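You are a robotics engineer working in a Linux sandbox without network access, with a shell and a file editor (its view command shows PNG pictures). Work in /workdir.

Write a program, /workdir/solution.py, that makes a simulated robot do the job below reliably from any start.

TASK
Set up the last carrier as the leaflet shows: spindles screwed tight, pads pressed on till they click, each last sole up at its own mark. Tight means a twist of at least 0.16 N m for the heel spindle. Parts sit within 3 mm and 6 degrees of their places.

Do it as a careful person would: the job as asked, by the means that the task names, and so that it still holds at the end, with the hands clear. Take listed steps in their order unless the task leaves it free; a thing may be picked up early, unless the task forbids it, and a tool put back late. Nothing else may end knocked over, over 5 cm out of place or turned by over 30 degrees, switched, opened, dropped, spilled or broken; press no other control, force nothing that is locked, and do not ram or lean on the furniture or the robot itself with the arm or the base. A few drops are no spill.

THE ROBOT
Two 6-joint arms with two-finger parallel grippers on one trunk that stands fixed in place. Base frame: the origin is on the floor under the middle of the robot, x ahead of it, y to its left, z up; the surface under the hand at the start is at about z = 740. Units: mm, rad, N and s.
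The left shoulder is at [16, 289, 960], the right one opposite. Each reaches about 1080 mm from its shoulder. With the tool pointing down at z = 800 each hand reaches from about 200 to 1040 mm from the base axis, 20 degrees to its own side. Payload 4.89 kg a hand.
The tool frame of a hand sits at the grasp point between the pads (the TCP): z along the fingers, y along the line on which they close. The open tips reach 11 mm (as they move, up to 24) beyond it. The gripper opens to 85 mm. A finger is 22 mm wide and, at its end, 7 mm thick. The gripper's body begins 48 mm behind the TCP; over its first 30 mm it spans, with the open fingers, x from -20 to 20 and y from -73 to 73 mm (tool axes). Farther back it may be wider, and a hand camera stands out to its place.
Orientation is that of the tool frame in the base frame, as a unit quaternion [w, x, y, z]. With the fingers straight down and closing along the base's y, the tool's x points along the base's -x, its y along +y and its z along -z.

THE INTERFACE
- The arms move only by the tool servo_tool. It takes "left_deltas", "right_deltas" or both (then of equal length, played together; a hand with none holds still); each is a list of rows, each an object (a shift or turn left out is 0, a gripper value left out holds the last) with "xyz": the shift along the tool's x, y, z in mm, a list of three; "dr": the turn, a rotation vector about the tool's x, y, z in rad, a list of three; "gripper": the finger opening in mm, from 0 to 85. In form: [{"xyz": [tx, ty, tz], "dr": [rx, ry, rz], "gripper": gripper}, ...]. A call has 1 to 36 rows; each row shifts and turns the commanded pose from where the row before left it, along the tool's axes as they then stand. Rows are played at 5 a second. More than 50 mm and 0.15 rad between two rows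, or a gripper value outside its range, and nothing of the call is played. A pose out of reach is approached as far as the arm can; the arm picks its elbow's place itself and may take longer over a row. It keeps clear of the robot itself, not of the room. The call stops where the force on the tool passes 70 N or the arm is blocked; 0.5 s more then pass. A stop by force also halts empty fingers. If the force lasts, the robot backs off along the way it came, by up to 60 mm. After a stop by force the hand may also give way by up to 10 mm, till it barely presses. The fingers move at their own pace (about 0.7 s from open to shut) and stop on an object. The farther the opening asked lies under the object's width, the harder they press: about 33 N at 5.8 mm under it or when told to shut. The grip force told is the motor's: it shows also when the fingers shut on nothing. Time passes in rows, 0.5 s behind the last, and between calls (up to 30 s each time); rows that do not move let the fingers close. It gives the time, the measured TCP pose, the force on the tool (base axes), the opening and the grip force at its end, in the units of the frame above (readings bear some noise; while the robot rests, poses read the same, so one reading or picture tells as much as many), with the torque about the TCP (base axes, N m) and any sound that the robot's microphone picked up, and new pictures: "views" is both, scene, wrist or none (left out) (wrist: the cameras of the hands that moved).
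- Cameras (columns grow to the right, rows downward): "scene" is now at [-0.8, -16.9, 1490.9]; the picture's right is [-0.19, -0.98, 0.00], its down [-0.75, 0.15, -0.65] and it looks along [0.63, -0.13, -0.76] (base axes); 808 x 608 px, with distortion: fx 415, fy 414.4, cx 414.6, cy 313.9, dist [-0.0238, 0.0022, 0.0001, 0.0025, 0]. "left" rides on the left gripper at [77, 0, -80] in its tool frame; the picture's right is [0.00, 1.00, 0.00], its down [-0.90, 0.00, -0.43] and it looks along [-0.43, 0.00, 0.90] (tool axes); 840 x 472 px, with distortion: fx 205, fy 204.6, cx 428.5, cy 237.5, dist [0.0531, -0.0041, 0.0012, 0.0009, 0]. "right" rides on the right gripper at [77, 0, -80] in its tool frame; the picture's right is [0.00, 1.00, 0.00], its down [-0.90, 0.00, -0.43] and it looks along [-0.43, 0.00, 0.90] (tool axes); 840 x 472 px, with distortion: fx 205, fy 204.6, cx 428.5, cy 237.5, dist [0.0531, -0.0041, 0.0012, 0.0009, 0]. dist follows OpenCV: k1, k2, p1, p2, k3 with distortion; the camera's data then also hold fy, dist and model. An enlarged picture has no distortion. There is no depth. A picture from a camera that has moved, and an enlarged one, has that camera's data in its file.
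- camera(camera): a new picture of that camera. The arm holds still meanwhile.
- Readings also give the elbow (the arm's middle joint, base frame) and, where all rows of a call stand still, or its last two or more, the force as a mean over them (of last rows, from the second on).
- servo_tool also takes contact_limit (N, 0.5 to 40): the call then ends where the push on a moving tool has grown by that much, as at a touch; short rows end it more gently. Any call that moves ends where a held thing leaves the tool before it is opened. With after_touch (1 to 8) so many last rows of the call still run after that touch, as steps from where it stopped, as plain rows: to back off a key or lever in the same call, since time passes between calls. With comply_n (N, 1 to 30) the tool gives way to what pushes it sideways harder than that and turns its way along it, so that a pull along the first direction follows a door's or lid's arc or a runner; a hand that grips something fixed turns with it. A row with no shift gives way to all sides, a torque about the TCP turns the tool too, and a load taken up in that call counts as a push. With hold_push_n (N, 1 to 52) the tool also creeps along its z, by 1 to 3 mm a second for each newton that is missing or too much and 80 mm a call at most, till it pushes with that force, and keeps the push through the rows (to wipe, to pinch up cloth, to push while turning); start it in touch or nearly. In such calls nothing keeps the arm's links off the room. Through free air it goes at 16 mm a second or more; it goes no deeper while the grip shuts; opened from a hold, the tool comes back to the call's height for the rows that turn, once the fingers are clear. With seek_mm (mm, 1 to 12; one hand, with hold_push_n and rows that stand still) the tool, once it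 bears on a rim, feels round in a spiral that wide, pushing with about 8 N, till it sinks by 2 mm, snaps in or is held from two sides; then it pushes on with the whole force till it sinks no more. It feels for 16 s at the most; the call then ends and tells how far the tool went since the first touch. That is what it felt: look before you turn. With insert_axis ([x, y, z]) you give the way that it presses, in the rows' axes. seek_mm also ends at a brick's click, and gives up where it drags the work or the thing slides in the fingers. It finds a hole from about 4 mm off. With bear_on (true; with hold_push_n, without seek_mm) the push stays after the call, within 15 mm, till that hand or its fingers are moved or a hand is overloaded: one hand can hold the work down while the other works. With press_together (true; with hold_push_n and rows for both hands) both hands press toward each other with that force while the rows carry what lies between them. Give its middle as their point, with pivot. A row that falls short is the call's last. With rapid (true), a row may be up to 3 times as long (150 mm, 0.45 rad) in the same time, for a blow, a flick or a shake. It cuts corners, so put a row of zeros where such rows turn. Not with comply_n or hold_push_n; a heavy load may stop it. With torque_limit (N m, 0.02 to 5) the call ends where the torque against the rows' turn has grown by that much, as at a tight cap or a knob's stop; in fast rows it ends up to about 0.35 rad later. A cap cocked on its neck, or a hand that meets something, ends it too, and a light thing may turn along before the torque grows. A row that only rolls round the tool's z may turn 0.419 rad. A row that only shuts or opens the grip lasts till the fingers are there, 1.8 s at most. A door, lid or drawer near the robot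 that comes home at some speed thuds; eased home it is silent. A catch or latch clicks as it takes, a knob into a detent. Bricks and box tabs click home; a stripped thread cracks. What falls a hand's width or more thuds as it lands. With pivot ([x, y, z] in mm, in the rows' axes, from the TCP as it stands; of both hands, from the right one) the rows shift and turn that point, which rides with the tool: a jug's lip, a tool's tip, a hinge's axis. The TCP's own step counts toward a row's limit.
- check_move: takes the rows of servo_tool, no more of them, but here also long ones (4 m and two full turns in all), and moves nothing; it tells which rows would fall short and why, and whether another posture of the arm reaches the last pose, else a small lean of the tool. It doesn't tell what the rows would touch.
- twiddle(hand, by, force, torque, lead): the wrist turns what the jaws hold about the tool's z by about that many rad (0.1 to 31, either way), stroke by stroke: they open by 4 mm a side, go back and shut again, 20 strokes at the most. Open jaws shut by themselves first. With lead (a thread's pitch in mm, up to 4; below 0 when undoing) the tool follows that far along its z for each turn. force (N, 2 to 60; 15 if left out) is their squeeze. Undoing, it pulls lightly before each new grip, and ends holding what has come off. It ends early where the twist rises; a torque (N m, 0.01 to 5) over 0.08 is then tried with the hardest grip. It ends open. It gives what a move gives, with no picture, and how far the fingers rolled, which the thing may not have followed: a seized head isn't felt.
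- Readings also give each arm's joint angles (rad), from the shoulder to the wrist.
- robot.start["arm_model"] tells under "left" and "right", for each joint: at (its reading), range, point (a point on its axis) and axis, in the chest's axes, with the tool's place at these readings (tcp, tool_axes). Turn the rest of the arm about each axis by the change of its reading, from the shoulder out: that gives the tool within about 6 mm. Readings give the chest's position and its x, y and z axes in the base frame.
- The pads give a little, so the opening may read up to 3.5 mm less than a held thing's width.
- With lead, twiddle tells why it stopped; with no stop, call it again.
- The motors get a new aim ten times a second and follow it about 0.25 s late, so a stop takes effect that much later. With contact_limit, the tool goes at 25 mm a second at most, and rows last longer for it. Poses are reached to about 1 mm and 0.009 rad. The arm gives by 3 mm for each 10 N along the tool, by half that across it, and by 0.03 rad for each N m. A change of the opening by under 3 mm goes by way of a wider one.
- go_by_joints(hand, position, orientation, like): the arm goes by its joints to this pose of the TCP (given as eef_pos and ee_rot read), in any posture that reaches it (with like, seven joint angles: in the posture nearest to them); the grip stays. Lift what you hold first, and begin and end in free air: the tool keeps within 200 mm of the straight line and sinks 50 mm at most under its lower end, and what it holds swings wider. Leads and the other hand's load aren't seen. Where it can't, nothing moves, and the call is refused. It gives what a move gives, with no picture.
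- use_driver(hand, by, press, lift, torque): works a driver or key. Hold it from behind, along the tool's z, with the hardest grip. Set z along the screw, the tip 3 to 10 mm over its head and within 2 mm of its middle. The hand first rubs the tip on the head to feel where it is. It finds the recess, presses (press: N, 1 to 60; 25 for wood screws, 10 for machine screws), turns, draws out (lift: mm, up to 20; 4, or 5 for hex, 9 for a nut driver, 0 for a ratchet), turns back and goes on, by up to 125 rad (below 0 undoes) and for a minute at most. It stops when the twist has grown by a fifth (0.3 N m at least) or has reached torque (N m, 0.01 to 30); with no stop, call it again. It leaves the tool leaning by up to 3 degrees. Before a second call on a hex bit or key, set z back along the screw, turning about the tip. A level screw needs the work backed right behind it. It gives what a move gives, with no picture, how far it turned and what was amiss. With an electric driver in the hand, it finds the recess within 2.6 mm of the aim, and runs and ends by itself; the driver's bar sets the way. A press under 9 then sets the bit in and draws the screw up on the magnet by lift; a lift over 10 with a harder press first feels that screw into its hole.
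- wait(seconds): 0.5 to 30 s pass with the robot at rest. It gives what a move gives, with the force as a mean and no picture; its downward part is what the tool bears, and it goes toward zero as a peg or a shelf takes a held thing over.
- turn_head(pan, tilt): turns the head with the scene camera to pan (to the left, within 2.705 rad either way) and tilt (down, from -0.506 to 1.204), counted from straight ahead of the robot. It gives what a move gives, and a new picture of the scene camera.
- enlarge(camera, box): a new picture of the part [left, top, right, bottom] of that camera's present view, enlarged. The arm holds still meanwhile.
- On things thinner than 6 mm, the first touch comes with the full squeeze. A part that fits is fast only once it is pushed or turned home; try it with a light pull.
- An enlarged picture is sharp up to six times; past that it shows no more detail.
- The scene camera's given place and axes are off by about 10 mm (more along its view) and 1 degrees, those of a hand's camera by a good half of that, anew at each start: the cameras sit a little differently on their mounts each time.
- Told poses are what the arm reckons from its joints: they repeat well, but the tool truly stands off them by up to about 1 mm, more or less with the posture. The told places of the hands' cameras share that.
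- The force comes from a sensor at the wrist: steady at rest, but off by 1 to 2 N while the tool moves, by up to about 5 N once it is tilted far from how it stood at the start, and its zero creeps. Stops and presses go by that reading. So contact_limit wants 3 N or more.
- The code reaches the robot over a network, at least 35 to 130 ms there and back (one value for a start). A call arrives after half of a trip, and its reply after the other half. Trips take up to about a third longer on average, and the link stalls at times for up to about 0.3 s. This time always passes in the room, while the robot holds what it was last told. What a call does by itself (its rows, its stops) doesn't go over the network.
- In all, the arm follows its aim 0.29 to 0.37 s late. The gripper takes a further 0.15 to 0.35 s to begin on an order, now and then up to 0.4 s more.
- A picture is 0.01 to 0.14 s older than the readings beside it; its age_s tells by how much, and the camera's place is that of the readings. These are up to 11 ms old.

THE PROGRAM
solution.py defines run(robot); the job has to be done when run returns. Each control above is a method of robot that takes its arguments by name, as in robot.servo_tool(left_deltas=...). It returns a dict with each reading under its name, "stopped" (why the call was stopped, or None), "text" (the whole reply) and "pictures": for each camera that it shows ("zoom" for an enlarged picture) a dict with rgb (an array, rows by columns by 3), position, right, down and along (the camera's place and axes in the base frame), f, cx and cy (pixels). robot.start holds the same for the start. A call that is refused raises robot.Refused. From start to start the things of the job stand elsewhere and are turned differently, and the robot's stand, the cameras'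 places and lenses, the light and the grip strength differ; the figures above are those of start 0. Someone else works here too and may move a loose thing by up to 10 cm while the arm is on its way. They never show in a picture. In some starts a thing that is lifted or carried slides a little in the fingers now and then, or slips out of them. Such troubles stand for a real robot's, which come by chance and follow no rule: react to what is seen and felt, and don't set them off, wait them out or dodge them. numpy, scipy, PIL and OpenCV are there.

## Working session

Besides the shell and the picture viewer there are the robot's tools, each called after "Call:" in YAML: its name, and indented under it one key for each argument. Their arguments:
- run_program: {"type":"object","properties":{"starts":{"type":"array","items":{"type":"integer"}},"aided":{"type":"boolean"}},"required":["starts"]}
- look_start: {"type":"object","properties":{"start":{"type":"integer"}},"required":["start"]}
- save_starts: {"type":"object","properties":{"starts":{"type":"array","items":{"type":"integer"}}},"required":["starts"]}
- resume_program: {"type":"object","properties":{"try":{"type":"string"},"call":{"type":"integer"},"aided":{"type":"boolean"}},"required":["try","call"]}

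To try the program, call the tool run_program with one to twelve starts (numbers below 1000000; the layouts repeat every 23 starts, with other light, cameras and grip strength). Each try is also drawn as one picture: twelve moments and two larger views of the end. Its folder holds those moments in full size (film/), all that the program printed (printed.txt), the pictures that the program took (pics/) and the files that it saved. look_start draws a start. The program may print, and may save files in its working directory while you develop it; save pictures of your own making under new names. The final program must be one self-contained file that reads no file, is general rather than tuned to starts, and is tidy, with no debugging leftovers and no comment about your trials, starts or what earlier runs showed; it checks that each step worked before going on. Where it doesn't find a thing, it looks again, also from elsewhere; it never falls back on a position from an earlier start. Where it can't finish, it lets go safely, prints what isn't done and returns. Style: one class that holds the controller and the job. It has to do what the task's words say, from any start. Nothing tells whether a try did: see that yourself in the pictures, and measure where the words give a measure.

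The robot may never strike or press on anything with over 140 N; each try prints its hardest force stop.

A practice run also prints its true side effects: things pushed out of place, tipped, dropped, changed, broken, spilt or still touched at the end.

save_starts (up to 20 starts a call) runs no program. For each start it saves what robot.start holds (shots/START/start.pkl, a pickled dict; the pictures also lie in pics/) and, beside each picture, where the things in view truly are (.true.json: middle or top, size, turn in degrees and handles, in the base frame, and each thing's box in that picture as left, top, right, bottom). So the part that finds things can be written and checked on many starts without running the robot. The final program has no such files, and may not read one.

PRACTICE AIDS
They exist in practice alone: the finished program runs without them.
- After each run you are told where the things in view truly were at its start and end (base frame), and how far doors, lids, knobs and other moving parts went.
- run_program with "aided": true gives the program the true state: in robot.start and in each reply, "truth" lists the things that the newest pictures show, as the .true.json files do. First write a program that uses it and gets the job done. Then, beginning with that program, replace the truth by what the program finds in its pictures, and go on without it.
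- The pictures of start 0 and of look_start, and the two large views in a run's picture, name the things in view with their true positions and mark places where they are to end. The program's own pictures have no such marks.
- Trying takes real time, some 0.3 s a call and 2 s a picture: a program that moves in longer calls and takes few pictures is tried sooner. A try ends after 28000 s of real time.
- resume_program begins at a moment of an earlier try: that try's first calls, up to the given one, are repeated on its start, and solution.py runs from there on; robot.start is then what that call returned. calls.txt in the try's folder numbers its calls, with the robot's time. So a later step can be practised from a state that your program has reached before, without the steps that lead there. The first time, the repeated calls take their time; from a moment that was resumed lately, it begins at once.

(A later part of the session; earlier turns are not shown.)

Call:
run_program:
  starts: [79,20,51,16,12,13]
  aided: true

```text
start 79: the program ran to its end; ended at 345 s after 208 calls; force stops 0; side effects: none; picture: runs/038_start79/film.png
truly, at the start (base frame, mm): carrier plate middle [832.0, -68.0, 763.0], turned -135.0 degrees; toe post middle [519.0, -123.0, 799.0], turned -135.0 degrees; left-foot yellow last middle [1033.0, 127.0, 779.0], turned -53.0 degrees; toe post middle [477.0, -166.0, 799.0], turned -135.0 degrees; right-foot yellow last middle [545.0, -362.0, 779.0], turned -37.0 degrees; toe post middle [434.0, -208.0, 799.0], turned -135.0 degrees; left-foot blue last middle [1125.0, 218.0, 779.0], turned -53.0 degrees; toe post middle [392.0, -250.0, 799.0], turned -135.0 degrees; right-foot blue last middle [637.0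, -269.0, 779.0], turned -37.0 degrees; lot tag middle [703.0, 61.0, 774.0], turned -135.0 degrees; heel spindle middle [1014.0, 372.0, 800.0], turned -135.0 degrees; toe pad middle [776.0, 153.0, 757.0], turned -143.0 degrees; heel spindle middle [972.0, 329.0, 800.0], turned -135.0 degrees; toe pad middle [781.0, 84.0, 757.0], turned 168.0 degrees; heel spindle middle [929.0, 287.0, 800.0], turned -135.0 degrees; toe pad middle [614.0, -36.0, 757.0], turned -51.0 degrees
truly, at the end (base frame, mm): carrier plate middle [832.0, -68.0, 763.0], turned -135.0 degrees; toe post middle [519.0, -123.0, 799.0], turned -135.0 degrees; left-foot yellow last middle [1033.0, 127.0, 779.0], turned -53.0 degrees; toe post middle [477.0, -166.0, 799.0], turned -135.0 degrees; right-foot yellow last middle [545.0, -362.0, 779.0], turned -37.0 degrees; toe post middle [434.0, -208.0, 799.0], turned -135.0 degrees; left-foot blue last middle [1125.0, 218.0, 779.0], turned -53.0 degrees; toe post middle [392.0, -250.0, 799.0], turned -135.0 degrees; right-foot blue last middle [637.0, -269.0, 779.0], turned -37.0 degrees; lot tag middle [763.0, 1.0, 788.0], turned -135.0 degrees; heel spindle middle [1014.0, 372.0, 800.0], turned -135.0 degrees; toe pad middle [776.0, 153.0, 757.0], turned -143.0 degrees; heel spindle middle [972.0, 329.0, 800.0], turned -135.0 degrees; toe pad middle [781.0, 84.0, 757.0], turned 168.0 degrees; heel spindle middle [929.0, 287.0, 800.0], turned -135.0 degrees; toe pad middle [614.0, -36.0, 757.0], turned -51.0 degrees
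trial None 57
   check 84 [array([  0.47, -98.2 ,  24.42])] [0. 0. 1.]
trial slide 84
   check 114 [array([ -3.06, -98.9 ,  29.42])] [-0.3   0.01  0.95]
[step 2 call 114: the tag does not sit right]
   check 146 [array([  0.47, -99.61,  24.42])] [0. 0. 1.]
trial 0.2 146
   check 176 [array([  4.72, -98.2 ,  30.42])] [-0.45 -0.02  0.89]
[step 3 call 176: the tag does not sit right]
   check 208 [array([  0.47, -98.2 ,  24.42])] [0. 0. 1.]
clock 345 wall 649

start 20: the program ran to its end; ended at 466 s after 248 calls; force stops 0; side effects: carrier tag is still touched; picture: runs/038_start20/film.png
truly, at the start (base frame, mm): carrier plate middle [797.0, -33.0, 763.0], turned -135.0 degrees; toe post middle [484.0, -88.0, 799.0], turned -135.0 degrees; left-foot yellow last middle [998.0, 162.0, 779.0], turned -53.0 degrees; toe post middle [441.0, -130.0, 799.0], turned -135.0 degrees; right-foot yellow last middle [509.0, -326.0, 779.0], turned -37.0 degrees; toe post middle [399.0, -173.0, 799.0], turned -135.0 degrees; left-foot blue last middle [1090.0, 254.0, 779.0], turned -53.0 degrees; toe post middle [356.0, -215.0, 799.0], turned -135.0 degrees; right-foot blue last middle [602.0, -234.0, 779.0], turned -37.0 degrees; lot tag middle [668.0, 96.0, 774.0], turned -135.0 degrees; heel spindle middle [979.0, 407.0, 800.0], turned -135.0 degrees; toe pad middle [795.0, 223.0, 757.0], turned -135.0 degrees; heel spindle middle [936.0, 365.0, 800.0], turned -135.0 degrees; toe pad middle [725.0, 186.0, 757.0], turned -40.0 degrees; heel spindle middle [894.0, 322.0, 800.0], turned -135.0 degrees; toe pad middle [580.0, -24.0, 757.0], turned 110.0 degrees
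truly, at the end (base frame, mm): carrier plate middle [797.0, -33.0, 763.0], turned -135.0 degrees; toe post middle [484.0, -88.0, 799.0], turned -135.0 degrees; left-foot yellow last middle [998.0, 162.0, 779.0], turned -53.0 degrees; toe post middle [441.0, -130.0, 799.0], turned -135.0 degrees; right-foot yellow last middle [509.0, -326.0, 779.0], turned -37.0 degrees; toe post middle [399.0, -173.0, 799.0], turned -135.0 degrees; left-foot blue last middle [1090.0, 254.0, 779.0], turned -53.0 degrees; toe post middle [356.0, -215.0, 799.0], turned -135.0 degrees; right-foot blue last middle [602.0, -234.0, 779.0], turned -37.0 degrees; lot tag middle [721.0, 30.0, 798.0], turned -135.0 degrees; heel spindle middle [979.0, 407.0, 800.0], turned -135.0 degrees; toe pad middle [795.0, 223.0, 757.0], turned -135.0 degrees; heel spindle middle [936.0, 365.0, 800.0], turned -135.0 degrees; toe pad middle [725.0, 186.0, 757.0], turned -40.0 degrees; heel spindle middle [894.0, 322.0, 800.0], turned -135.0 degrees; toe pad middle [580.0, -24.0, 757.0], turned 110.0 degrees
trial None 57
   check 84 [array([  0.18, -97.26,  25.82])] [0. 0. 1.]
trial slide 84
[step 2 call 109: the tag does not go in]
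   check 127 [array([  0.18, -97.26,  25.82])] [0. 0. 1.]
trial 0.2 127
[step 3 call 152: the tag does not go in]
[step 3 call 168: the tag does not go in]
[step 3 call 184: the tag does not go in]
[step 3 call 200: the tag does not go in]
[step 3 call 216: the tag does not go in]
[step 3 call 232: the tag does not go in]
[step 3 call 248: the tag does not go in]
 File "solution.py", line 2293, in g
    try: return f(*a)
                ~^^^^
  File "solution.py", line 2172, in take_stock
    self.put_back()
    ~~~~~~~~~~~~~^^
  File "solution.py", line 2150, in put_back
    self.drop_in(hand, Record(kind='rack', pose=part.source), np.eye(4)).placed = False
    ~~~~~~~~~~~~^^^^^^^^^^^^^^^^^^^^^^^^^^^^^^^^^^^^^^^^^^^^^^^^^^^^^^^^
  File "solution.py", line 1449, in drop_in
    self.slot_in(hand, T)
    ~~~~~~~~~~~~^^^^^^^^^
  File "solution.py", line 1484, in slot_in
    raise RuntimeError('the tag does not go in')
RuntimeError: the tag does not go in

clock 466 wall 861

start 51: the program ran to its end; ended at 382 s after 231 calls; force stops 0; side effects: none; picture: runs/038_start51/film.png
truly, at the start (base frame, mm): carrier plate middle [797.0, -104.0, 763.0], turned -135.0 degrees; toe post middle [484.0, -158.0, 799.0], turned -135.0 degrees; left-foot yellow last middle [998.0, 91.0, 779.0], turned -53.0 degrees; toe post middle [441.0, -201.0, 799.0], turned -135.0 degrees; right-foot yellow last middle [509.0, -397.0, 779.0], turned -37.0 degrees; toe post middle [399.0, -243.0, 799.0], turned -135.0 degrees; left-foot blue last middle [1090.0, 183.0, 779.0], turned -53.0 degrees; toe post middle [356.0, -286.0, 799.0], turned -135.0 degrees; right-foot blue last middle [602.0, -305.0, 779.0], turned -37.0 degrees; lot tag middle [668.0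, 25.0, 774.0], turned -135.0 degrees; heel spindle middle [979.0, 336.0, 800.0], turned -135.0 degrees; toe pad middle [809.0, 134.0, 757.0], turned -81.0 degrees; heel spindle middle [936.0, 294.0, 800.0], turned -135.0 degrees; toe pad middle [737.0, 96.0, 757.0], turned -97.0 degrees; heel spindle middle [894.0, 252.0, 800.0], turned -135.0 degrees; toe pad middle [557.0, -48.0, 757.0], turned -128.0 degrees
truly, at the end (base frame, mm): carrier plate middle [797.0, -104.0, 763.0], turned -135.0 degrees; toe post middle [484.0, -159.0, 799.0], turned -135.0 degrees; left-foot yellow last middle [998.0, 91.0, 779.0], turned -53.0 degrees; toe post middle [441.0, -201.0, 799.0], turned -135.0 degrees; right-foot yellow last middle [509.0, -397.0, 779.0], turned -37.0 degrees; toe post middle [399.0, -243.0, 799.0], turned -135.0 degrees; left-foot blue last middle [1090.0, 183.0, 779.0], turned -53.0 degrees; toe post middle [356.0, -286.0, 799.0], turned -135.0 degrees; right-foot blue last middle [602.0, -305.0, 779.0], turned -37.0 degrees; lot tag middle [727.0, -34.0, 788.0], turned -135.0 degrees; heel spindle middle [979.0, 336.0, 800.0], turned -135.0 degrees; toe pad middle [809.0, 134.0, 757.0], turned -81.0 degrees; heel spindle middle [936.0, 294.0, 800.0], turned -135.0 degrees; toe pad middle [737.0, 96.0, 757.0], turned -97.0 degrees; heel spindle middle [894.0, 252.0, 800.0], turned -135.0 degrees; toe pad middle [557.0, -48.0, 757.0], turned -128.0 degrees
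trial None 63
   check 90 [array([ -1.44, -97.85,  26.04])] [0. 0. 1.]
trial slide 90
[step 2 call 119: the tag does not go in]
   check 137 [array([  2.09, -98.56,  29.04])] [ 0.18 -0.04  0.98]
[step 2 call 137: the tag does not sit right]
   check 169 [array([ -0.74, -98.56,  26.04])] [0. 0. 1.]
trial 0.2 169
   check 199 [array([  4.21, -97.85,  33.04])] [-0.45 -0.02  0.89]
[step 3 call 199: the tag does not sit right]
   check 231 [array([ -0.74, -98.56,  26.04])] [0. 0. 1.]
clock 382 wall 730

start 16: the program ran to its end; ended at 452 s after 250 calls; force stops 0; side effects: carrier tag is still touched; picture: runs/038_start16/film.png
truly, at the start (base frame, mm): carrier plate middle [761.0, -139.0, 763.0], turned -135.0 degrees; toe post middle [448.0, -194.0, 799.0], turned -135.0 degrees; left-foot yellow last middle [963.0, 56.0, 779.0], turned -53.0 degrees; toe post middle [406.0, -236.0, 799.0], turned -135.0 degrees; right-foot yellow last middle [474.0, -432.0, 779.0], turned -37.0 degrees; toe post middle [363.0, -279.0, 799.0], turned -135.0 degrees; left-foot blue last middle [1054.0, 148.0, 779.0], turned -53.0 degrees; toe post middle [321.0, -321.0, 799.0], turned -135.0 degrees; right-foot blue last middle [566.0, -340.0, 779.0], turned -37.0 degrees; lot tag middle [632.0, -10.0, 774.0], turned -135.0 degrees; heel spindle middle [943.0, 301.0, 800.0], turned -135.0 degrees; toe pad middle [678.0, 73.0, 757.0], turned 128.0 degrees; heel spindle middle [901.0, 259.0, 800.0], turned -135.0 degrees; toe pad middle [631.0, 46.0, 755.0], turned -127.0 degrees; heel spindle middle [858.0, 216.0, 800.0], turned -135.0 degrees; toe pad middle [596.0, -93.0, 757.0], turned -33.0 degrees
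truly, at the end (base frame, mm): carrier plate middle [761.0, -139.0, 763.0], turned -135.0 degrees; toe post middle [448.0, -194.0, 799.0], turned -135.0 degrees; left-foot yellow last middle [963.0, 56.0, 779.0], turned -53.0 degrees; toe post middle [406.0, -236.0, 799.0], turned -135.0 degrees; right-foot yellow last middle [474.0, -432.0, 779.0], turned -37.0 degrees; toe post middle [363.0, -279.0, 799.0], turned -135.0 degrees; left-foot blue last middle [1054.0, 148.0, 779.0], turned -53.0 degrees; toe post middle [321.0, -321.0, 799.0], turned -135.0 degrees; right-foot blue last middle [566.0, -340.0, 779.0], turned -37.0 degrees; lot tag middle [686.0, -76.0, 798.0], turned -133.0 degrees; heel spindle middle [943.0, 301.0, 800.0], turned -135.0 degrees; toe pad middle [678.0, 73.0, 757.0], turned 128.0 degrees; heel spindle middle [901.0, 259.0, 800.0], turned -135.0 degrees; toe pad middle [631.0, 46.0, 755.0], turned -127.0 degrees; heel spindle middle [858.0, 216.0, 800.0], turned -135.0 degrees; toe pad middle [596.0, -93.0, 757.0], turned -33.0 degrees
trial None 57
   check 84 [array([ -1.12, -98.54,  25.88])] [0. 0. 1.]
trial slide 84
[step 2 call 111: the tag does not go in]
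   check 129 [array([ -1.12, -98.54,  25.88])] [0. 0. 1.]
trial 0.2 129
[step 3 call 154: the tag does not go in]
[step 3 call 170: the tag does not go in]
[step 3 call 186: the tag does not go in]
[step 3 call 202: the tag does not go in]
[step 3 call 218: the tag does not go in]
[step 3 call 234: the tag does not go in]
[step 3 call 250: the tag does not go in]
 File "solution.py", line 2293, in g
    try: return f(*a)
                ~^^^^
  File "solution.py", line 2172, in take_stock
    self.put_back()
    ~~~~~~~~~~~~~^^
  File "solution.py", line 2150, in put_back
    self.drop_in(hand, Record(kind='rack', pose=part.source), np.eye(4)).placed = False
    ~~~~~~~~~~~~^^^^^^^^^^^^^^^^^^^^^^^^^^^^^^^^^^^^^^^^^^^^^^^^^^^^^^^^
  File "solution.py", line 1449, in drop_in
    self.slot_in(hand, T)
    ~~~~~~~~~~~~^^^^^^^^^
  File "solution.py", line 1484, in slot_in
    raise RuntimeError('the tag does not go in')
RuntimeError: the tag does not go in

clock 452 wall 948

start 12: the program ran to its end; ended at 434 s after 248 calls; force stops 0; side effects: carrier tag is still touched; picture: runs/038_start12/film.png
truly, at the start (base frame, mm): carrier plate middle [832.0, -68.0, 763.0], turned -135.0 degrees; toe post middle [519.0, -123.0, 799.0], turned -135.0 degrees; left-foot yellow last middle [1033.0, 127.0, 779.0], turned -53.0 degrees; toe post middle [477.0, -166.0, 799.0], turned -135.0 degrees; right-foot yellow last middle [545.0, -362.0, 779.0], turned -37.0 degrees; toe post middle [434.0, -208.0, 799.0], turned -135.0 degrees; left-foot blue last middle [1125.0, 218.0, 779.0], turned -53.0 degrees; toe post middle [392.0, -250.0, 799.0], turned -135.0 degrees; right-foot blue last middle [637.0, -269.0, 779.0], turned -37.0 degrees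; lot tag middle [703.0, 61.0, 774.0], turned -135.0 degrees; heel spindle middle [1014.0, 372.0, 800.0], turned -135.0 degrees; toe pad middle [834.0, 232.0, 757.0], turned -38.0 degrees; heel spindle middle [972.0, 329.0, 800.0], turned -135.0 degrees; toe pad middle [761.0, 68.0, 757.0], turned 148.0 degrees; heel spindle middle [929.0, 287.0, 800.0], turned -135.0 degrees; toe pad middle [642.0, -13.0, 757.0], turned 22.0 degrees
truly, at the end (base frame, mm): carrier plate middle [832.0, -68.0, 763.0], turned -135.0 degrees; toe post middle [519.0, -123.0, 799.0], turned -135.0 degrees; left-foot yellow last middle [1033.0, 127.0, 779.0], turned -53.0 degrees; toe post middle [477.0, -166.0, 799.0], turned -135.0 degrees; right-foot yellow last middle [545.0, -362.0, 779.0], turned -37.0 degrees; toe post middle [434.0, -208.0, 799.0], turned -135.0 degrees; left-foot blue last middle [1125.0, 218.0, 779.0], turned -53.0 degrees; toe post middle [392.0, -250.0, 799.0], turned -135.0 degrees; right-foot blue last middle [637.0, -269.0, 779.0], turned -37.0 degrees; lot tag middle [769.0, 8.0, 798.0], turned -135.0 degrees; heel spindle middle [1014.0, 372.0, 800.0], turned -135.0 degrees; toe pad middle [834.0, 232.0, 757.0], turned -38.0 degrees; heel spindle middle [972.0, 329.0, 800.0], turned -135.0 degrees; toe pad middle [761.0, 68.0, 757.0], turned 148.0 degrees; heel spindle middle [929.0, 287.0, 800.0], turned -135.0 degrees; toe pad middle [642.0, -13.0, 757.0], turned 22.0 degrees
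trial None 57
   check 84 [array([  0.34, -97.7 ,  26.86])] [0. 0. 1.]
trial slide 84
[step 2 call 109: the tag does not go in]
   check 127 [array([  0.34, -97.7 ,  26.86])] [0. 0. 1.]
trial -0.2 127
[step 3 call 152: the tag does not go in]
[step 3 call 168: the tag does not go in]
[step 3 call 184: the tag does not go in]
[step 3 call 200: the tag does not go in]
[step 3 call 216: the tag does not go in]
[step 3 call 232: the tag does not go in]
[step 3 call 248: the tag does not go in]
 File "solution.py", line 2293, in g
    try: return f(*a)
                ~^^^^
  File "solution.py", line 2172, in take_stock
    self.put_back()
    ~~~~~~~~~~~~~^^
  File "solution.py", line 2150, in put_back
    self.drop_in(hand, Record(kind='rack', pose=part.source), np.eye(4)).placed = False
    ~~~~~~~~~~~~^^^^^^^^^^^^^^^^^^^^^^^^^^^^^^^^^^^^^^^^^^^^^^^^^^^^^^^^
  File "solution.py", line 1449, in drop_in
    self.slot_in(hand, T)
    ~~~~~~~~~~~~^^^^^^^^^
  File "solution.py", line 1484, in slot_in
    raise RuntimeError('the tag does not go in')
RuntimeError: the tag does not go in

clock 434 wall 909

start 13: the program ran to its end; ended at 452 s after 271 calls; force stops 0; side effects: carrier tag is still touched; picture: runs/038_start13/film.png
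truly, at the start (base frame, mm): carrier plate middle [536.0, 490.0, 763.0], turned -90.0 degrees; toe post middle [354.0, 230.0, 799.0], turned -90.0 degrees; left-foot yellow last middle [541.0, 770.0, 779.0], turned -8.0 degrees; toe post middle [354.0, 170.0, 799.0], turned -90.0 degrees; right-foot yellow last middle [541.0, 80.0, 779.0], turned 8.0 degrees; toe post middle [354.0, 110.0, 799.0], turned -90.0 degrees; left-foot blue last middle [541.0, 900.0, 779.0], turned -8.0 degrees; toe post middle [354.0, 50.0, 799.0], turned -90.0 degrees; right-foot blue last middle [541.0, 210.0, 779.0], turned 8.0 degrees; lot tag middle [354.0, 490.0, 774.0], turned -90.0 degrees; heel spindle middle [354.0, 930.0, 800.0], turned -90.0 degrees; toe pad middle [381.0, 677.0, 757.0], turned 174.0 degrees; heel spindle middle [354.0, 870.0, 800.0], turned -90.0 degrees; toe pad middle [354.0, 605.0, 757.0], turned -90.0 degrees; heel spindle middle [354.0, 810.0, 800.0], turned -90.0 degrees; toe pad middle [349.0, 412.0, 757.0], turned 175.0 degrees
truly, at the end (base frame, mm): carrier plate middle [536.0, 490.0, 763.0], turned -90.0 degrees; toe post middle [354.0, 230.0, 799.0], turned -90.0 degrees; left-foot yellow last middle [541.0, 770.0, 779.0], turned -8.0 degrees; toe post middle [354.0, 170.0, 799.0], turned -90.0 degrees; right-foot yellow last middle [541.0, 80.0, 779.0], turned 8.0 degrees; toe post middle [354.0, 110.0, 799.0], turned -90.0 degrees; left-foot blue last middle [541.0, 900.0, 779.0], turned -8.0 degrees; toe post middle [354.0, 50.0, 799.0], turned -90.0 degrees; right-foot blue last middle [541.0, 210.0, 779.0], turned 8.0 degrees; lot tag middle [442.0, 502.0, 842.0], turned -90.0 degrees; heel spindle middle [354.0, 930.0, 800.0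], turned -90.0 degrees; toe pad middle [381.0, 677.0, 757.0], turned 174.0 degrees; heel spindle middle [354.0, 870.0, 800.0], turned -90.0 degrees; toe pad middle [354.0, 605.0, 757.0], turned -90.0 degrees; heel spindle middle [354.0, 810.0, 800.0], turned -90.0 degrees; toe pad middle [349.0, 412.0, 757.0], turned 175.0 degrees
trial None 56
   check 85 [array([  1.04, -98.18,  25.56])] [0. 0. 1.]
[step 1 call 85: the tag is not seen in the slot]
   check 99 [array([  1.04, -98.18,  25.56])] [-0. -0.  1.]
trial slide 99
[step 2 call 124: the tag does not go in]
   check 144 [array([ -1.96, -98.18,  28.56])] [-0.14  0.03  0.99]
[step 2 call 144: the tag does not sit right]
   check 178 [array([ -0.96, -98.18,  25.56])] [0. 0. 1.]
trial -0.2 178
[step 3 call 203: the tag does not go in]
[step 3 call 219: the tag does not go in]
[step 3 call 235: the tag does not go in]
[step 3 call 251: the tag does not go in]
[step 3 call 267: the tag does not go in]
budget
clock 452 wall 863
```

```bash
cd /workdir && ls && cat build.sh && cat src/p5_parts.py
```

```text
__pycache__
build.sh
dev
job.py
k0.py
layout.py
lg
mont.py
pics
runs
shots
solution.py
src
start0
#!/bin/bash
cd /workdir; cat src/p*.py > job.py
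if [ -n "$1" ]; then cat job.py dev/wrap.py "$@" > solution.py; else cp job.py solution.py; fi
python3 -m py_compile solution.py && wc -l solution.py

    # ---------------------------------------------------------------- picking and setting small parts

    def crowding(self, hand, poses, opening, points, least=1.5):
        """A cost for little room around the hand at these poses; infinite where it or the arm would touch."""
        room = self.clearance(poses, hand_boxes(opening), points)
        if room < least or self.arm_room(hand, poses[:1], points) < least - 1.5:
            return np.inf
        return 0.04 * max(0, 9 - room) + max(0, 1.5 - room)

    def holds(self, hand, part):
        """The ways to grip a small part where it is, as (cost, tool pose), the best first."""
        height, ahead = part.pinch
        pinch, axis = apply(part.pose, height * UP), part.pose[:3, 0 if part.kind == 'tag' else 2]
        points, options = self.obstacles(part), []
        plays = (0, -14, 14) if part.kind == 'post' and fallen(part) else (0,)
        for lean, yaw, play in itertools.product(LEANS, heading(axis) + AROUND, plays):
            T = downward(pinch + play * axis, yaw, lean) @ pose(p=-ahead * UP)
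            askew = abs(T[:3, 1] @ axis)
            if askew > 0.14:
                continue
            floor = min(self.headroom(T, hand_boxes(width)) for width in (part.width, part.opening))
            corner = np.array([11 * np.clip(lean / 0.4, -1, 1), 0, finger_reach(part.width) - ahead])
            share = max(0, 2.5 - floor) / -(T[2, :3] @ corner)
            T = T @ pose(p=-share * corner)
            cost = abs(lean) + abs(play) / 30 + 2 * askew + self.strain(hand, T, shifted(T, (part.stub[1] + 25) * UP))
            if share < 0.75 and cost < np.inf:
                cost += self.crowding(hand, [shifted(T, rise * UP) for rise in (0, 20, 40, 60)], part.opening, points)
                options.append((cost, T))
        return sorted((option for option in options if option[0] < np.inf), key=lambda option: option[0])

    def setting(self, hand, part, in_hand, seat):
        """The best (cost, pose of the part) for setting a part that is held like this on its seat.

        A grip that is only planned has to leave more reach and room to spare than one that is made.
        """
        points, best = self.obstacles(part), (np.inf, None)
        lift, margin, least = (8, 0., -1.5) if self.load[hand] is part else (20, 0.04, 1.5)
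        opening = SOLE_OPENING if part.kind == 'last' else part.opening
        for spin in [0.] if part.kind in ('tag', 'last') else AROUND:
            goal = seat @ pose(rot(spin * UP))
            T = goal @ inv(in_hand)
            if tilt(T) > 1.1 or self.headroom(T, hand_boxes(part.width)) < 0.5:
                continue
            cost = tilt(T) + self.strain(hand, T, shifted(T, (part.depth + lift) * UP), margin=margin)
            if cost < best[0]:
                cost += self.crowding(hand, [shifted(T, rise * UP) for rise in (0, 20, 40)], opening, points, least)
            if cost < best[0] and part.kind == 'spindle':
                cost += 0.3 * max(0, 5.4 - self.stroke(hand, shifted(T, part.depth * UP), seat, points))
            if cost < best[0]:
                best = cost, goal
        return best

    def plan(self, part, seat):
        """The (cost, hand, tool pose) of the best grip with which the part gets to its seat."""
        best = (np.inf, None, None)
        for hand in HANDS:
            tried = set()
            for cost, T in self.holds(hand, part):
                cost, in_hand = cost + 0.2 * self.parked(hand), inv(T) @ part.pose
                angle = round(20 * np.arctan2(in_hand[0, 2], -in_hand[2, 2]))
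                if angle not in tried and cost < best[0]:
                    tried.add(angle)
                    best = cheapest([best, (cost + self.setting(hand, part, in_hand, seat)[0], hand, T)])
        return best

    def plan_turn(self, part, seat):
        """A way to lay a fallen or overturned part on its side so that it can be brought to its seat."""
        points, options = self.obstacles(part), []
        spots = grid((-390, -165), (390, 75), 30).reshape(-1, 3)
        spots = spots[np.abs(outside(apply(inv(self.plate), spots), -PLATE_HALF, PLATE_HALF)) > 40]
        room = KDTree(points[points[:, 2] > 1, :2]).query(spots[:, :2])[0].clip(0, 90)
        spots = spots[np.argsort(np.linalg.norm(spots, axis=1) / 20 - room)[:5]]
        spots[:, 2] = self.floor(spots) + part.width / 2
        for hand in HANDS:
            grips = [(cost, T, inv(T) @ part.pose) for cost, T in self.holds(hand, part)]
            for cost, T, in_hand in [grip for grip in grips if abs(grip[2][0, 2]) > 0.6][:2]:
                lean = -np.arctan(in_hand[2, 2] / in_hand[0, 2])
                for spot, yaw in itertools.product(spots, AROUND[::2]):
                    B = downward(spot, yaw, lean) @ pose(p=-apply(in_hand, part.pinch[0] * UP))
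                    if self.headroom(B, hand_boxes(part.width)) > 1:
                        options.append((cost + self.strain(hand, B, shifted(B, 50 * UP)), hand, T, B, B @ in_hand))
        for cost, hand, T, B, place in sorted(options, key=lambda option: option[0]):
            if (cost < np.inf and self.crowding(hand, [B, shifted(B, 30 * UP)], part.opening, points) < np.inf
                    and self.plan(moved(part, place), seat)[0] < np.inf):
                return Record(part=part, giver=hand, grip=T, place=B)
        return None

    def hover(self, hand, T, rise, grip=None):
        """Takes the hand over the pose T, with the other arm out of the way."""
        self.park(OTHER[hand])
        over = self.raised(hand, T, T[2, 3] + rise)
        if over is None:
            raise RuntimeError(f'the {hand} arm cannot get over its goal')
        self.travel(hand, over, grip)

    def carry(self, hand, T):
        """Takes a last over the pose T, so high that it passes over the rest even if it swings in the fingers."""
        if np.linalg.norm((self.tcp(hand) - T)[:2, 3]) > 60:
            self.hover(hand, self.tcp(hand), CARRY_HEIGHT - self.tcp(hand)[2, 3])
            self.hover(hand, T, CARRY_HEIGHT - T[2, 3])

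    def view_of(self, hand, part):
        return self.look(hand, apply(part.pose, part.middle), 2.2 * np.ptp(part.rings, axis=(0, 1)).max() + 80)

    def approach(self, hand, part, T):
        """Looks at a part from over the grip T and gives the grip as corrected; None if the part lies otherwise."""
        before, views = part.pose, []
        rise = max(75 if part.kind == 'last' else 60, 120 - T[2, 3])
        for aside in (70, 0) if fallen(part) or part.kind == 'tag' else (0,):
            self.hover(hand, shifted(T, aside * T[:3, 1]), rise, part.opening)
            views.append(self.view_of(hand, part))
        if self.settle(part, views) < (0.55 if part.kind == 'last' else 0.45) or not self.has_colour(part, views[-1]):
            part.pose = before
            self.search(part)
            return None
        shift = apply(part.pose, part.middle) - apply(before, part.middle)
        if np.linalg.norm(shift) > 10 or part.pose[:3, 2] @ before[:3, 2] < 0.98:
            return None
        T = shifted(T, shift) if part.kind == 'pad' or fallen(part) else part.pose @ inv(before) @ T
        self.move(hand, shifted(T, 55 * UP), shifted(T, 48 * UP), step=15)
        return T

    def pick(self, hand, part, T):
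        """Grips a part with the tool at about T and lifts it; tells whether it did."""
        T = self.approach(hand, part, T)
        if T is None:
            return False
        if self.feel(hand, T, 7):
            self.rise(hand, 60)
            self.search(part)
            return False
        self.move(hand, T)
        part.in_hand = inv(self.tcp(hand)) @ part.pose
        if self.take(hand, part):
            return True
        self.fingers(hand, part.opening)
        self.rise(hand, 60)
        return False

    def take(self, hand, part):
        """Shuts the fingers on the part and lifts it out; tells whether it came along."""
        if not self.gripping(part, self.fingers(hand, max(0, part.width - 12))):
            return False
        part.source = part.pose
        self.load[hand] = part
        if part.kind != 'last':
            middle = apply(part.in_hand, part.pinch[0] * UP)
            axis = part.in_hand[:3, 1 if part.kind == 'tag' else 2]
            square = np.cross(axis, EY) * np.sign(axis[1]) if part.kind == 'tag' else axis[1] * np.cross(EY, axis)
            part.in_hand = pose(rot(square), middle * [1, 0, 1]) @ pose(p=-middle) @ part.in_hand
        self.rise(hand, 50 if part.kind == 'last' else part.stub[1] + 25, step=8)
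        return True

    @staticmethod
    def gripping(part, opening):
        low, high = (47, 74) if part.kind == 'last' else (max(part.width - 4, 2), part.width + 3)
        return low < opening < high

    def sight_load(self, hand, views, slack, slides=((0, 0),), reach=4., way=None):
        """The best (quality, pose in the tool) of the held part, fitted from these slides (along the way, turn)."""
        part, tool = self.load[hand], self.tcp(hand)
        forward = unit(np.cross(tool[:3, 1], UP if way is None else -way))
        axes = pose(np.array([forward, tool[:3, 1], np.cross(forward, tool[:3, 1])]).T, apply(tool, 12 * UP))
        fits = []
        for drop, turn in slides:
            part.pose = axes @ twist([0, 0, -drop, 0, turn, 0]) @ inv(axes) @ tool @ part.in_hand
            fits.append((self.fit(part, views, slack, reach, axes), inv(tool) @ part.pose))
        return max(fits, key=lambda fit: fit[0])

    def require_hold(self, hand):
        if not self.gripping(self.load[hand], self.opening(hand)):
            raise RuntimeError(f'the {self.load[hand].kind} slipped out of the fingers')

    def note_slide(self, hand, drop):
        part, tool = self.load[hand], self.tcp(hand)
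        part.in_hand = inv(tool) @ shifted(tool @ part.in_hand, -drop * UP)

    def check_hold(self, hand, view):
        """Makes sure that the hand still holds its part, and allows for a slide; tells whether it slid."""
        part, slack = self.load[hand], [0.3, 1, 2, 0.002, 0.01, 0.002]
        self.require_hold(hand)
        if part.kind in ('tag', 'last'):
            return part.kind == 'last' and self.check_last(hand, view)
        quality, _ = self.sight_load(hand, [view], slack, reach=3.)
        if quality > 0.8:
            return False
        better, in_hand = self.sight_load(hand, [view], slack, [(drop, 0) for drop in range(0, 46, 4)])
        if max(quality, better) < 0.35 and part.kind != 'pad':
            raise RuntimeError(f'the {part.kind} is not seen in the hand')
        drop = (self.tcp(hand) @ (part.in_hand - in_hand))[2, 3]
        if better < max(0.55, quality + 0.12) or drop < 4:
            return False
        self.note_slide(hand, drop)
        return True

    def relocate(self, target, view):
        """Fits a hole or a part on the plate to the view; once the plate has been checked, it may stay unseen."""
        expected = target.pose
        if self.fit(target, [view], UPRIGHT, 4) < (0.7 if target.kind == 'hole' else 0.4):
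            target.pose = expected
            if not self.plate_checked:
                raise RuntimeError(f'the {target.kind} is not seen in its place')

    def line_up(self, hand, target, seat):
        """Brings the held part just over its seat on the target; gives the tool's pose with the part seated."""
        part = self.load[hand]
        for _ in range(4):
            cost, goal = self.setting(hand, part, part.in_hand, target.pose @ seat)
            if cost == np.inf:
                raise RuntimeError(f'the {part.kind} {AWKWARD}')
            T = goal @ inv(part.in_hand)
            if part.kind == 'last':
                self.carry(hand, T)
            back = -50 * np.clip(0.4 + T[2, 0], 0, 1) * level(heading(T[:3, 0])) * (part.kind != 'last')
            hovers = [shifted(T, (part.depth + rise) * UP + share * back)
                      for rise in (40, 20) for share in (1, 0.5, 0)]
            self.travel(hand, max(hovers, key=lambda hover: self.reachable(hand, hover)))
            view = self.look(hand, (goal[:3, 3] + 2 * apply(self.tcp(hand), 5 * UP)) / 3,
                             500 if part.kind == 'last' else 250)
            if self.check_hold(hand, view):
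                continue
            expected = target.pose
            if target.kind in ('hole', 'post'):
                self.relocate(target, view)
            T = shifted(T, (target.pose - expected)[:3, 3])
            self.move(hand, shifted(T, (self.tcp(hand) - T)[2, 3] * UP), step=20)
            if not self.feel(hand, shifted(T, (part.depth + 7) * UP), 6):
                return T
            self.note_slide(hand, (self.tcp(hand) - T)[2, 3] - part.depth - 1)
            self.rise(hand, 30)
        raise RuntimeError(f'the {part.kind} does not stay put in the fingers')

    @staticmethod
    def likeliest(T, misses):
        """The pose near T at which an opening most likely is, given the places where it was missed."""
        spots = grid((-6, -6), (6, 6), 0.25).reshape(-1, 3)
        odds = np.exp(-np.linalg.norm(spots, axis=1) / 1.3)
        for miss in misses:
            odds *= 1 - 0.95 * np.exp(-(np.linalg.norm((T[:3, 3] + spots - miss)[:, :2], axis=1) / 1.1) ** 3)
        return shifted(T, spots[odds.argmax()])

    def insert(self, hand, T, enough):
        """Lowers the held part till it is in by enough mm, trying spot after spot where it stands on the rim."""
        part, misses, self.sounds = self.load[hand], [], ''

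        def entered():
            return part.depth - (self.tcp(hand) - T)[2, 3]

        while len(misses) < 30:
            spot = self.likeliest(T, misses)
            over = shifted(spot, (part.depth - entered() + 4 if misses else part.depth + 4) * UP)
            self.move(hand, shifted(self.tcp(hand), (over - self.tcp(hand))[2, 3] * UP), over, step=4)
            self.feel(hand, shifted(spot, -3 * UP), part.push, step=part.push / 4)
            if 3 < entered() < enough:
                self.press(hand, T, part.push + 6)
            self.require_hold(hand)
            if entered() > enough or self.clicked():
                return
            misses.append(self.tcp(hand)[:3, 3])
        raise RuntimeError(f'the {part.kind} does not go in')

    def plug_in(self, hand, T):
        """Sets the held part's stub into its hole.

        Where it stands on the rim it is wiped over the hole, lightly and only along the line on
        which the fingers close, as a push across that line would tip it between them.
        """
        part, along = self.load[hand], level(heading(T[:3, 1]))

        def entered():
< truncated lines 292-365 >
...he bench and lets go of it."""
        T, large = place @ inv(self.load[hand].in_hand), self.load[hand].kind == 'last'
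        if large:
            self.carry(hand, T)
        self.hover(hand, T, 130 if large else 50)
        self.require_hold(hand)
        if not self.feel(hand, shifted(T, 35 * UP), 5):
            self.feel(hand, shifted(T, -12 * UP), 5, step=3)
        if large and (self.tcp(hand) - T)[2, 3] > 20:
            self.swing_back(hand, T)
        self.let_go(hand, place, placed=False)
        if large and abs(T[2, 1]) > 0.6:
            self.move(hand, self.tcp(hand) @ pose(p=-65 * UP), step=6)
        self.rise(hand, 60)

    def swing_back(self, hand, T):
        """Lowers a last that has swung down in the fingers to the tool pose T, rolling it over its low end."""
        last, points = self.load[hand], self.obstacles()
        lever = inv(last.in_hand)[0, 3] - BALANCE
        ahead = level(heading(lever * (T @ last.in_hand)[:3, 0]))

        def arc():
            height = max(0, (self.tcp(hand) - T)[2, 3])
            radius = max(75 + abs(lever), height + 5)
            return [(radius * (np.cos(angle) - 1) - 27 * angle) * ahead + radius * np.sin(angle) * UP
                    for angle in np.linspace(np.arcsin(height / radius), 0, 10)]

        starts = [shifted(T, arc()[0] * [share, share, 1]) for share in (1, 0.7, 0.4)]
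        for start in [start for start in starts if self.lifting(hand, start, points) < np.inf][:1]:
            self.rise(hand, 8)
            self.move(hand, shifted(start, 8 * UP), step=8)
            self.feel(hand, shifted(start, -30 * UP), 6, step=3)
        for _ in range(5):
            way = [shifted(self.tcp(hand), spot - arc()[0]) for spot in arc()]
            self.servo(hand, self.rows(way, 5, 1), contact_limit=12)
            if arc()[0][2] < 20:
                break
            self.move(hand, shifted(self.tcp(hand), 5 * ahead))

    def seen_at(self, part, T, view):
        """Whether the view shows a part that was set near T; its pose then is the one seen."""
        last = part.kind == 'last'
        anchor = apply(T, part.thimble if last else np.zeros(3))
        slack = [2, 2, 3, 0.03, 0.02, 0.15] if last else [2, 2, 0.05, 0.001, 0.001, 0.01]
        fits = []
        for rise, pitch in ((0, 0), (12, 0.08), (25, 0.13)) if last else ((0, 0),):
            part.pose = shifted(turned(T, -pitch * self.plate[:3, 0], anchor), rise * UP)
            quality = self.fit(part, [view], slack, 12 if last else 3, pose(p=anchor + rise * UP))
            if np.linalg.norm((apply(part.pose @ inv(T), anchor) - anchor)[:2]) < (8 if last else 3):
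                fits.append((quality, part.pose))
            if fits and fits[-1][0] > 0.85:
                break
        quality, seen = max(fits, key=lambda fit: fit[0], default=(0, T))
        found = quality > (0.55 if last else 0.45)
        part.pose = seen if found else T
        return found

    def confirm(self, part):
        """Backs away from a part that was set, and looks whether it sits on its seat."""
        hand = part.hand
        self.rise(hand, max(0, part.grip[2, 3] + 65 - self.tcp(hand)[2, 3]))
        if not self.seen_at(part, part.seat, self.view_of(hand, part)):
            raise RuntimeError(f'the {part.kind} is not seen on its seat')

    def reach_for(self, parts, seat):
        """Picks up the handiest of the parts, or lays one so that it can be; tells whether there was a way to."""
        cost, hand, T, part = cheapest((*self.plan(part, seat), part) for part in parts)
        if cost < np.inf:
            self.pick(hand, part, T)
            return True
        way = next(filter(None, (self.plan_turn(part, seat) for part in parts)), None)
        if way and self.pick(way.giver, way.part, way.grip):
            self.lay_down(way.giver, way.place @ way.part.in_hand)
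        return way is not None

    def fetch(self, kind, seat):
        """Gets a free part of that kind into a hand that can set it on the seat, a stray one first."""
        for _ in range(8):
            for hand, part in self.load.items():
                if part is not None:
                    return hand, part
            free = [part for part in self.resting() if part.kind == kind and not part.placed]
            strays = [part for part in free if part.source is not None or fallen(part)]
            if not (self.reach_for(strays, seat) or self.reach_for(free, seat)):
                break
        raise RuntimeError(f'no {kind} can be brought there')

    # ---------------------------------------------------------------- spindles

    def stroke(self, hand, T, seat, points):
        """How far the tool can go clockwise round the seat's axis from T."""
        boxes = hand_boxes(KINDS['spindle'].opening)
        for angle in np.arange(0, 6.1, 0.15):
            ahead = turned(T, -(angle + 0.15) * UP, seat[:3, 3])
            if not self.reachable(hand, ahead, margin=0.04) or self.clearance([ahead], boxes, points) < 3:
                return angle
        return angle

    def turning_rows(self, hand, seat, angle, feed):
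        """Rows that take the tool clockwise round the seat's axis and down by feed mm a turn."""
        T = self.tcp(hand)
        upright = T[2, 2] < -0.9995
        count = int(np.ceil(abs(angle) / (0.41 if upright else 0.14)))
        step = angle / count
        if upright:
            return [{'dr': [0, 0, step], 'xyz': [0, 0, feed * step / 2 / np.pi]}] * count
        screw = pose(rot(-step * UP), -feed * step / 2 / np.pi * UP)
        return self.rows((T, seat @ screw @ inv(seat) @ T), 50, 0.15) * count

    def resists(self, hand, free):
        """Whether the held part resists a light pull, given the force with which it hung free."""
        up = UP @ self.tcp(hand)[:3, :3]
        for rows, back in ((3, 2.4), (2, 4.8)):
            self.servo(hand, [{'xyz': (1.2 * up).tolist()}] * rows)
            if self.force(hand)[2] < free - 3:
                self.servo(hand, [{'xyz': (-back * up).tolist()}, STILL])
                return True
        return False

    def engage(self, hand, T):
        """Starts the held spindle's thread."""
        part = self.load[hand]
        points, misses = self.obstacles(), []
        while len(misses) < 12:
            spot = self.likeliest(T, misses)
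            self.move(hand, shifted(spot, (part.depth + 4) * UP), step=4)
            free = self.force(hand)[2]
            if not self.feel(hand, shifted(spot, 4 * UP), 4, step=1.5):
                raise RuntimeError('the spindle does not meet the plate')
            seat = pose(p=apply(self.tcp(hand) @ part.in_hand, [0, 0, 0]) * [1, 1, 0])
            angle = self.stroke(hand, self.tcp(hand), seat, points)
            press = {'xyz': (-1.2 * UP @ self.tcp(hand)[:3, :3]).tolist()}
            self.servo(hand, [press] + self.turning_rows(hand, seat, angle, 0.8 * PITCH))
            low = self.tcp(hand)
            if self.resists(hand, free):
                return
            misses += [spot[:3, 3]] * 2
            self.move(hand, shifted(low, 6 * UP))
            self.servo(hand, self.turning_rows(hand, seat, -angle, 0) + [STILL])
        raise RuntimeError('the thread does not catch')

    def screw_home(self, spindle):
        """Runs a started spindle down, stroke by stroke, and tightens it."""
        hand, seat, points, (height, ahead) = spindle.hand, spindle.seat, self.obstacles(spindle), spindle.pinch
        options = []
        for lean, yaw in itertools.product(LEANS[:7], AROUND):
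            T = downward(seat[:3, 3] + (spindle.pose[2, 3] + height) * UP, yaw, lean) @ pose(p=-ahead * UP)
            if self.reachable(hand, T, shifted(T, 10 * UP), margin=0.04) and cheapest(options)[0] > -5.5:
                options.append((abs(lean) - self.stroke(hand, T, seat, points), T))
        cost, start = cheapest(options)[:2]
        if cost > -1:
            raise RuntimeError('no room to turn the spindle')
        angle = self.stroke(hand, start, seat, points)
        if max(tilt(start), tilt(self.tcp(hand))) > 0.03:
            self.rise(hand, 25)
            self.travel(hand, shifted(start, 10 * UP))
        else:
            self.wind_back(hand, seat, start)
        self.move(hand, start, step=5)
        for _ in range(int(55 / angle) + 1):
            if not self.gripping(spindle, self.fingers(hand, spindle.width - 3.5) - 1.5):
                raise RuntimeError('the spindle is not between the fingers')
            tight = self.servo(hand, self.turning_rows(hand, seat, angle, PITCH), torque_limit=0.1)['stopped']
            sunk = min(self.wound(hand, start) / (2 * np.pi) * PITCH, spindle.pose[2, 3] + 0.5)
            start, spindle.pose = shifted(start, -sunk * UP), shifted(spindle.pose, -sunk * UP)
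            self.fingers(hand, spindle.width + 9)
            self.wind_back(hand, seat, start)
            self.move(hand, start, step=5)
            if spindle.pose[2, 3] < (5 if tight else 0) and self.tighten(hand, spindle, seat):
                return self.confirm(spindle)
        raise RuntimeError('the spindle does not get tight')

    def wound(self, hand, start):
        """How far the tool has gone round clockwise from the start."""
        return (heading(start[:3, 1]) - heading(self.tcp(hand)[:3, 1]) + 0.08) % (2 * np.pi) - 0.08

    def wind_back(self, hand, seat, start):
        if self.wound(hand, start) > 0.05:
            self.servo(hand, self.turning_rows(hand, seat, -self.wound(hand, start), 0))

    def tighten(self, hand, part, seat):
        """Twists with the hardest grip, step by step; tells whether the twist came up."""
        zero = np.mean([self.servo(hand, [STILL])[hand + '_moment'][2] for _ in range(3)])
        start = self.tcp(hand)
        self.fingers(hand, part.width - 12)
        twists = [0.]
        while len(twists) < 22 and np.mean(twists[-2:]) < 0.27:
            rows = self.turning_rows(hand, seat, 0.02 if max(twists) > 0.1 else 0.04, PITCH)
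            twists.append(self.servo(hand, rows + [STILL])[hand + '_moment'][2] - zero)
            if len(twists) > 8 and max(twists) < 0.1:
                break
        self.fingers(hand, part.width + 9)
        if np.mean(sorted(twists)[-3:]) > 0.21 or np.mean(twists[-2:]) >= 0.27:
            return True
        self.move(hand, start)
        return False

    def regain(self, spindle, hole):
        """Brings a hand round a spindle that was left standing in its hole, and gives that hand."""
        cost, hand, T = self.plan(spindle, hole.pose)
        T = self.approach(hand, spindle, T) if cost < np.inf else None
        if T is None or self.feel(hand, T, 7):
            raise RuntimeError('the spindle in the hole cannot be reached')
        spindle.in_hand, self.load[hand] = inv(self.tcp(hand)) @ spindle.pose, spindle
        return hand

    def set_spindle(self, column):
        hole = new_part('hole', self.plate @ pose(p=[column, SPINDLE_ROW, 0]))
        spindle = next((part for part in self.resting() if part.kind == 'spindle' and not fallen(part)
                        and np.linalg.norm((part.pose - hole.pose)[:2, 3]) < 6), None)
        if spindle is not None:
            hand = self.regain(spindle, hole)
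        else:
            hand, spindle = self.fetch('spindle', hole.pose)
            self.engage(hand, self.line_up(hand, hole, np.eye(4)))
        held = self.tcp(hand) @ spindle.in_hand
        self.let_go(hand, pose(p=(hole.pose + held)[:3, 3] * [0.5, 0.5, 0]))
        spindle.pose = shifted(spindle.seat, (spindle.depth - 1) * UP)
        return spindle

    # ---------------------------------------------------------------- posts, pads and the tag

    def set_post(self, column):
        hole = new_part('hole', self.plate @ pose(p=[column, POST_ROW, 0]))
        hand, _ = self.fetch('post', hole.pose)
        return self.drop_in(hand, hole, np.eye(4))

    def placed_at(self, kind, x, y):
        for part in self.parts:
            if part.kind == kind and part.placed and np.linalg.norm((inv(self.plate) @ part.pose)[:2, 3] - [x, y]) < 20:
                return part
        raise RuntimeError(f'its {kind} is missing')

    def set_pad(self, column):
        post = self.placed_at('post', column, POST_ROW)
        shoulder = pose(p=post.profile[1][1] * UP)
        hand, _ = self.fetch('pad', post.pose @ shoulder)
        T = self.line_up(hand, post, shoulder)
        self.insert(hand, T, 3)
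        if not self.clicked():
            self.press(hand, T, 16)
        return self.let_go(hand, post.pose @ shoulder)

    def click_home(self, pad):
        """Presses on a pad that has not clicked yet."""
        top = apply(pad.seat, pad.profile[-1][1] * UP)
        if not self.clicked() and not self.press_on(pad.hand, top, (22, 35), lambda _: self.clicked()):
            raise RuntimeError('the pad did not click')
        self.confirm(pad)

    def clicked(self):
        return 'click' in self.sounds or 'snap' in self.sounds

    def press_on(self, hand, point, forces, done):
        """Presses on a point with the tips of the shut fingers, harder each time, till done(tips' height)."""
        T = self.tcp(hand)
        tips = apply(T, corners(hand_boxes(0)[[0, 4]]))
        lowest = tips[tips[:, 2] < tips[:, 2].min() + 1.5].mean(0)
        T = shifted(T, point - lowest)
        self.rise(hand, max(0, T[2, 3] + 40 - self.tcp(hand)[2, 3]))
        self.move(hand, shifted(T, (self.tcp(hand) - T)[2, 3] * UP), grip=0)
        for force in forces:
            self.feel(hand, shifted(T, -20 * UP), force, step=2)
            if done((self.tcp(hand) - T)[2, 3]):
                break
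        else:
            force = None
        self.rise(hand, 20)
        self.fingers(hand, 60)
        return force is not None

    def set_tag(self):
        slot = new_part('slot', self.plate @ pose(p=SLOT))
        hand, _ = self.fetch('tag', shifted(slot.pose, SLOT_TOP * UP))
        return self.drop_in(hand, slot, pose(p=SLOT_TOP * UP))

    def check_tag(self, tag):
        """Looks at the tag's face to see whether it stands upright on the bottom of the slot."""
        self.rise(tag.hand, max(0, tag.grip[2, 3] + 65 - self.tcp(tag.hand)[2, 3]))
        turn = heading(tag.seat[:3, 1]) + 0.4 * np.sin(2 * len(self.troubles))
        view = self.view_from_above(apply(tag.seat, tag.middle), 190, 200, turn, 130)
        twins = [moved(tag, tag.seat @ pose(rot(lean * EY), [shift - 12 * lean, 0, 17 * abs(lean)]))
                 for lean, shift in itertools.product(np.linspace(-0.5, 0.5, 11), (0, -3, 3))]
        cost, seen = cheapest((-self.fit(twin, [view], [2, 1, 2, 0.03, 0.1, 0.01], 4, tag.seat), twin.pose)
                              for twin in twins)
        if -cost < 0.7:
            raise RuntimeError('the tag is not seen in the slot')
        if abs(rotvec(inv(tag.seat) @ seen)[1]) > 0.08 or (seen - tag.seat)[2, 3] > 3:
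            tag.pose, tag.placed = seen, False
            raise RuntimeError('the tag does not sit right')
```

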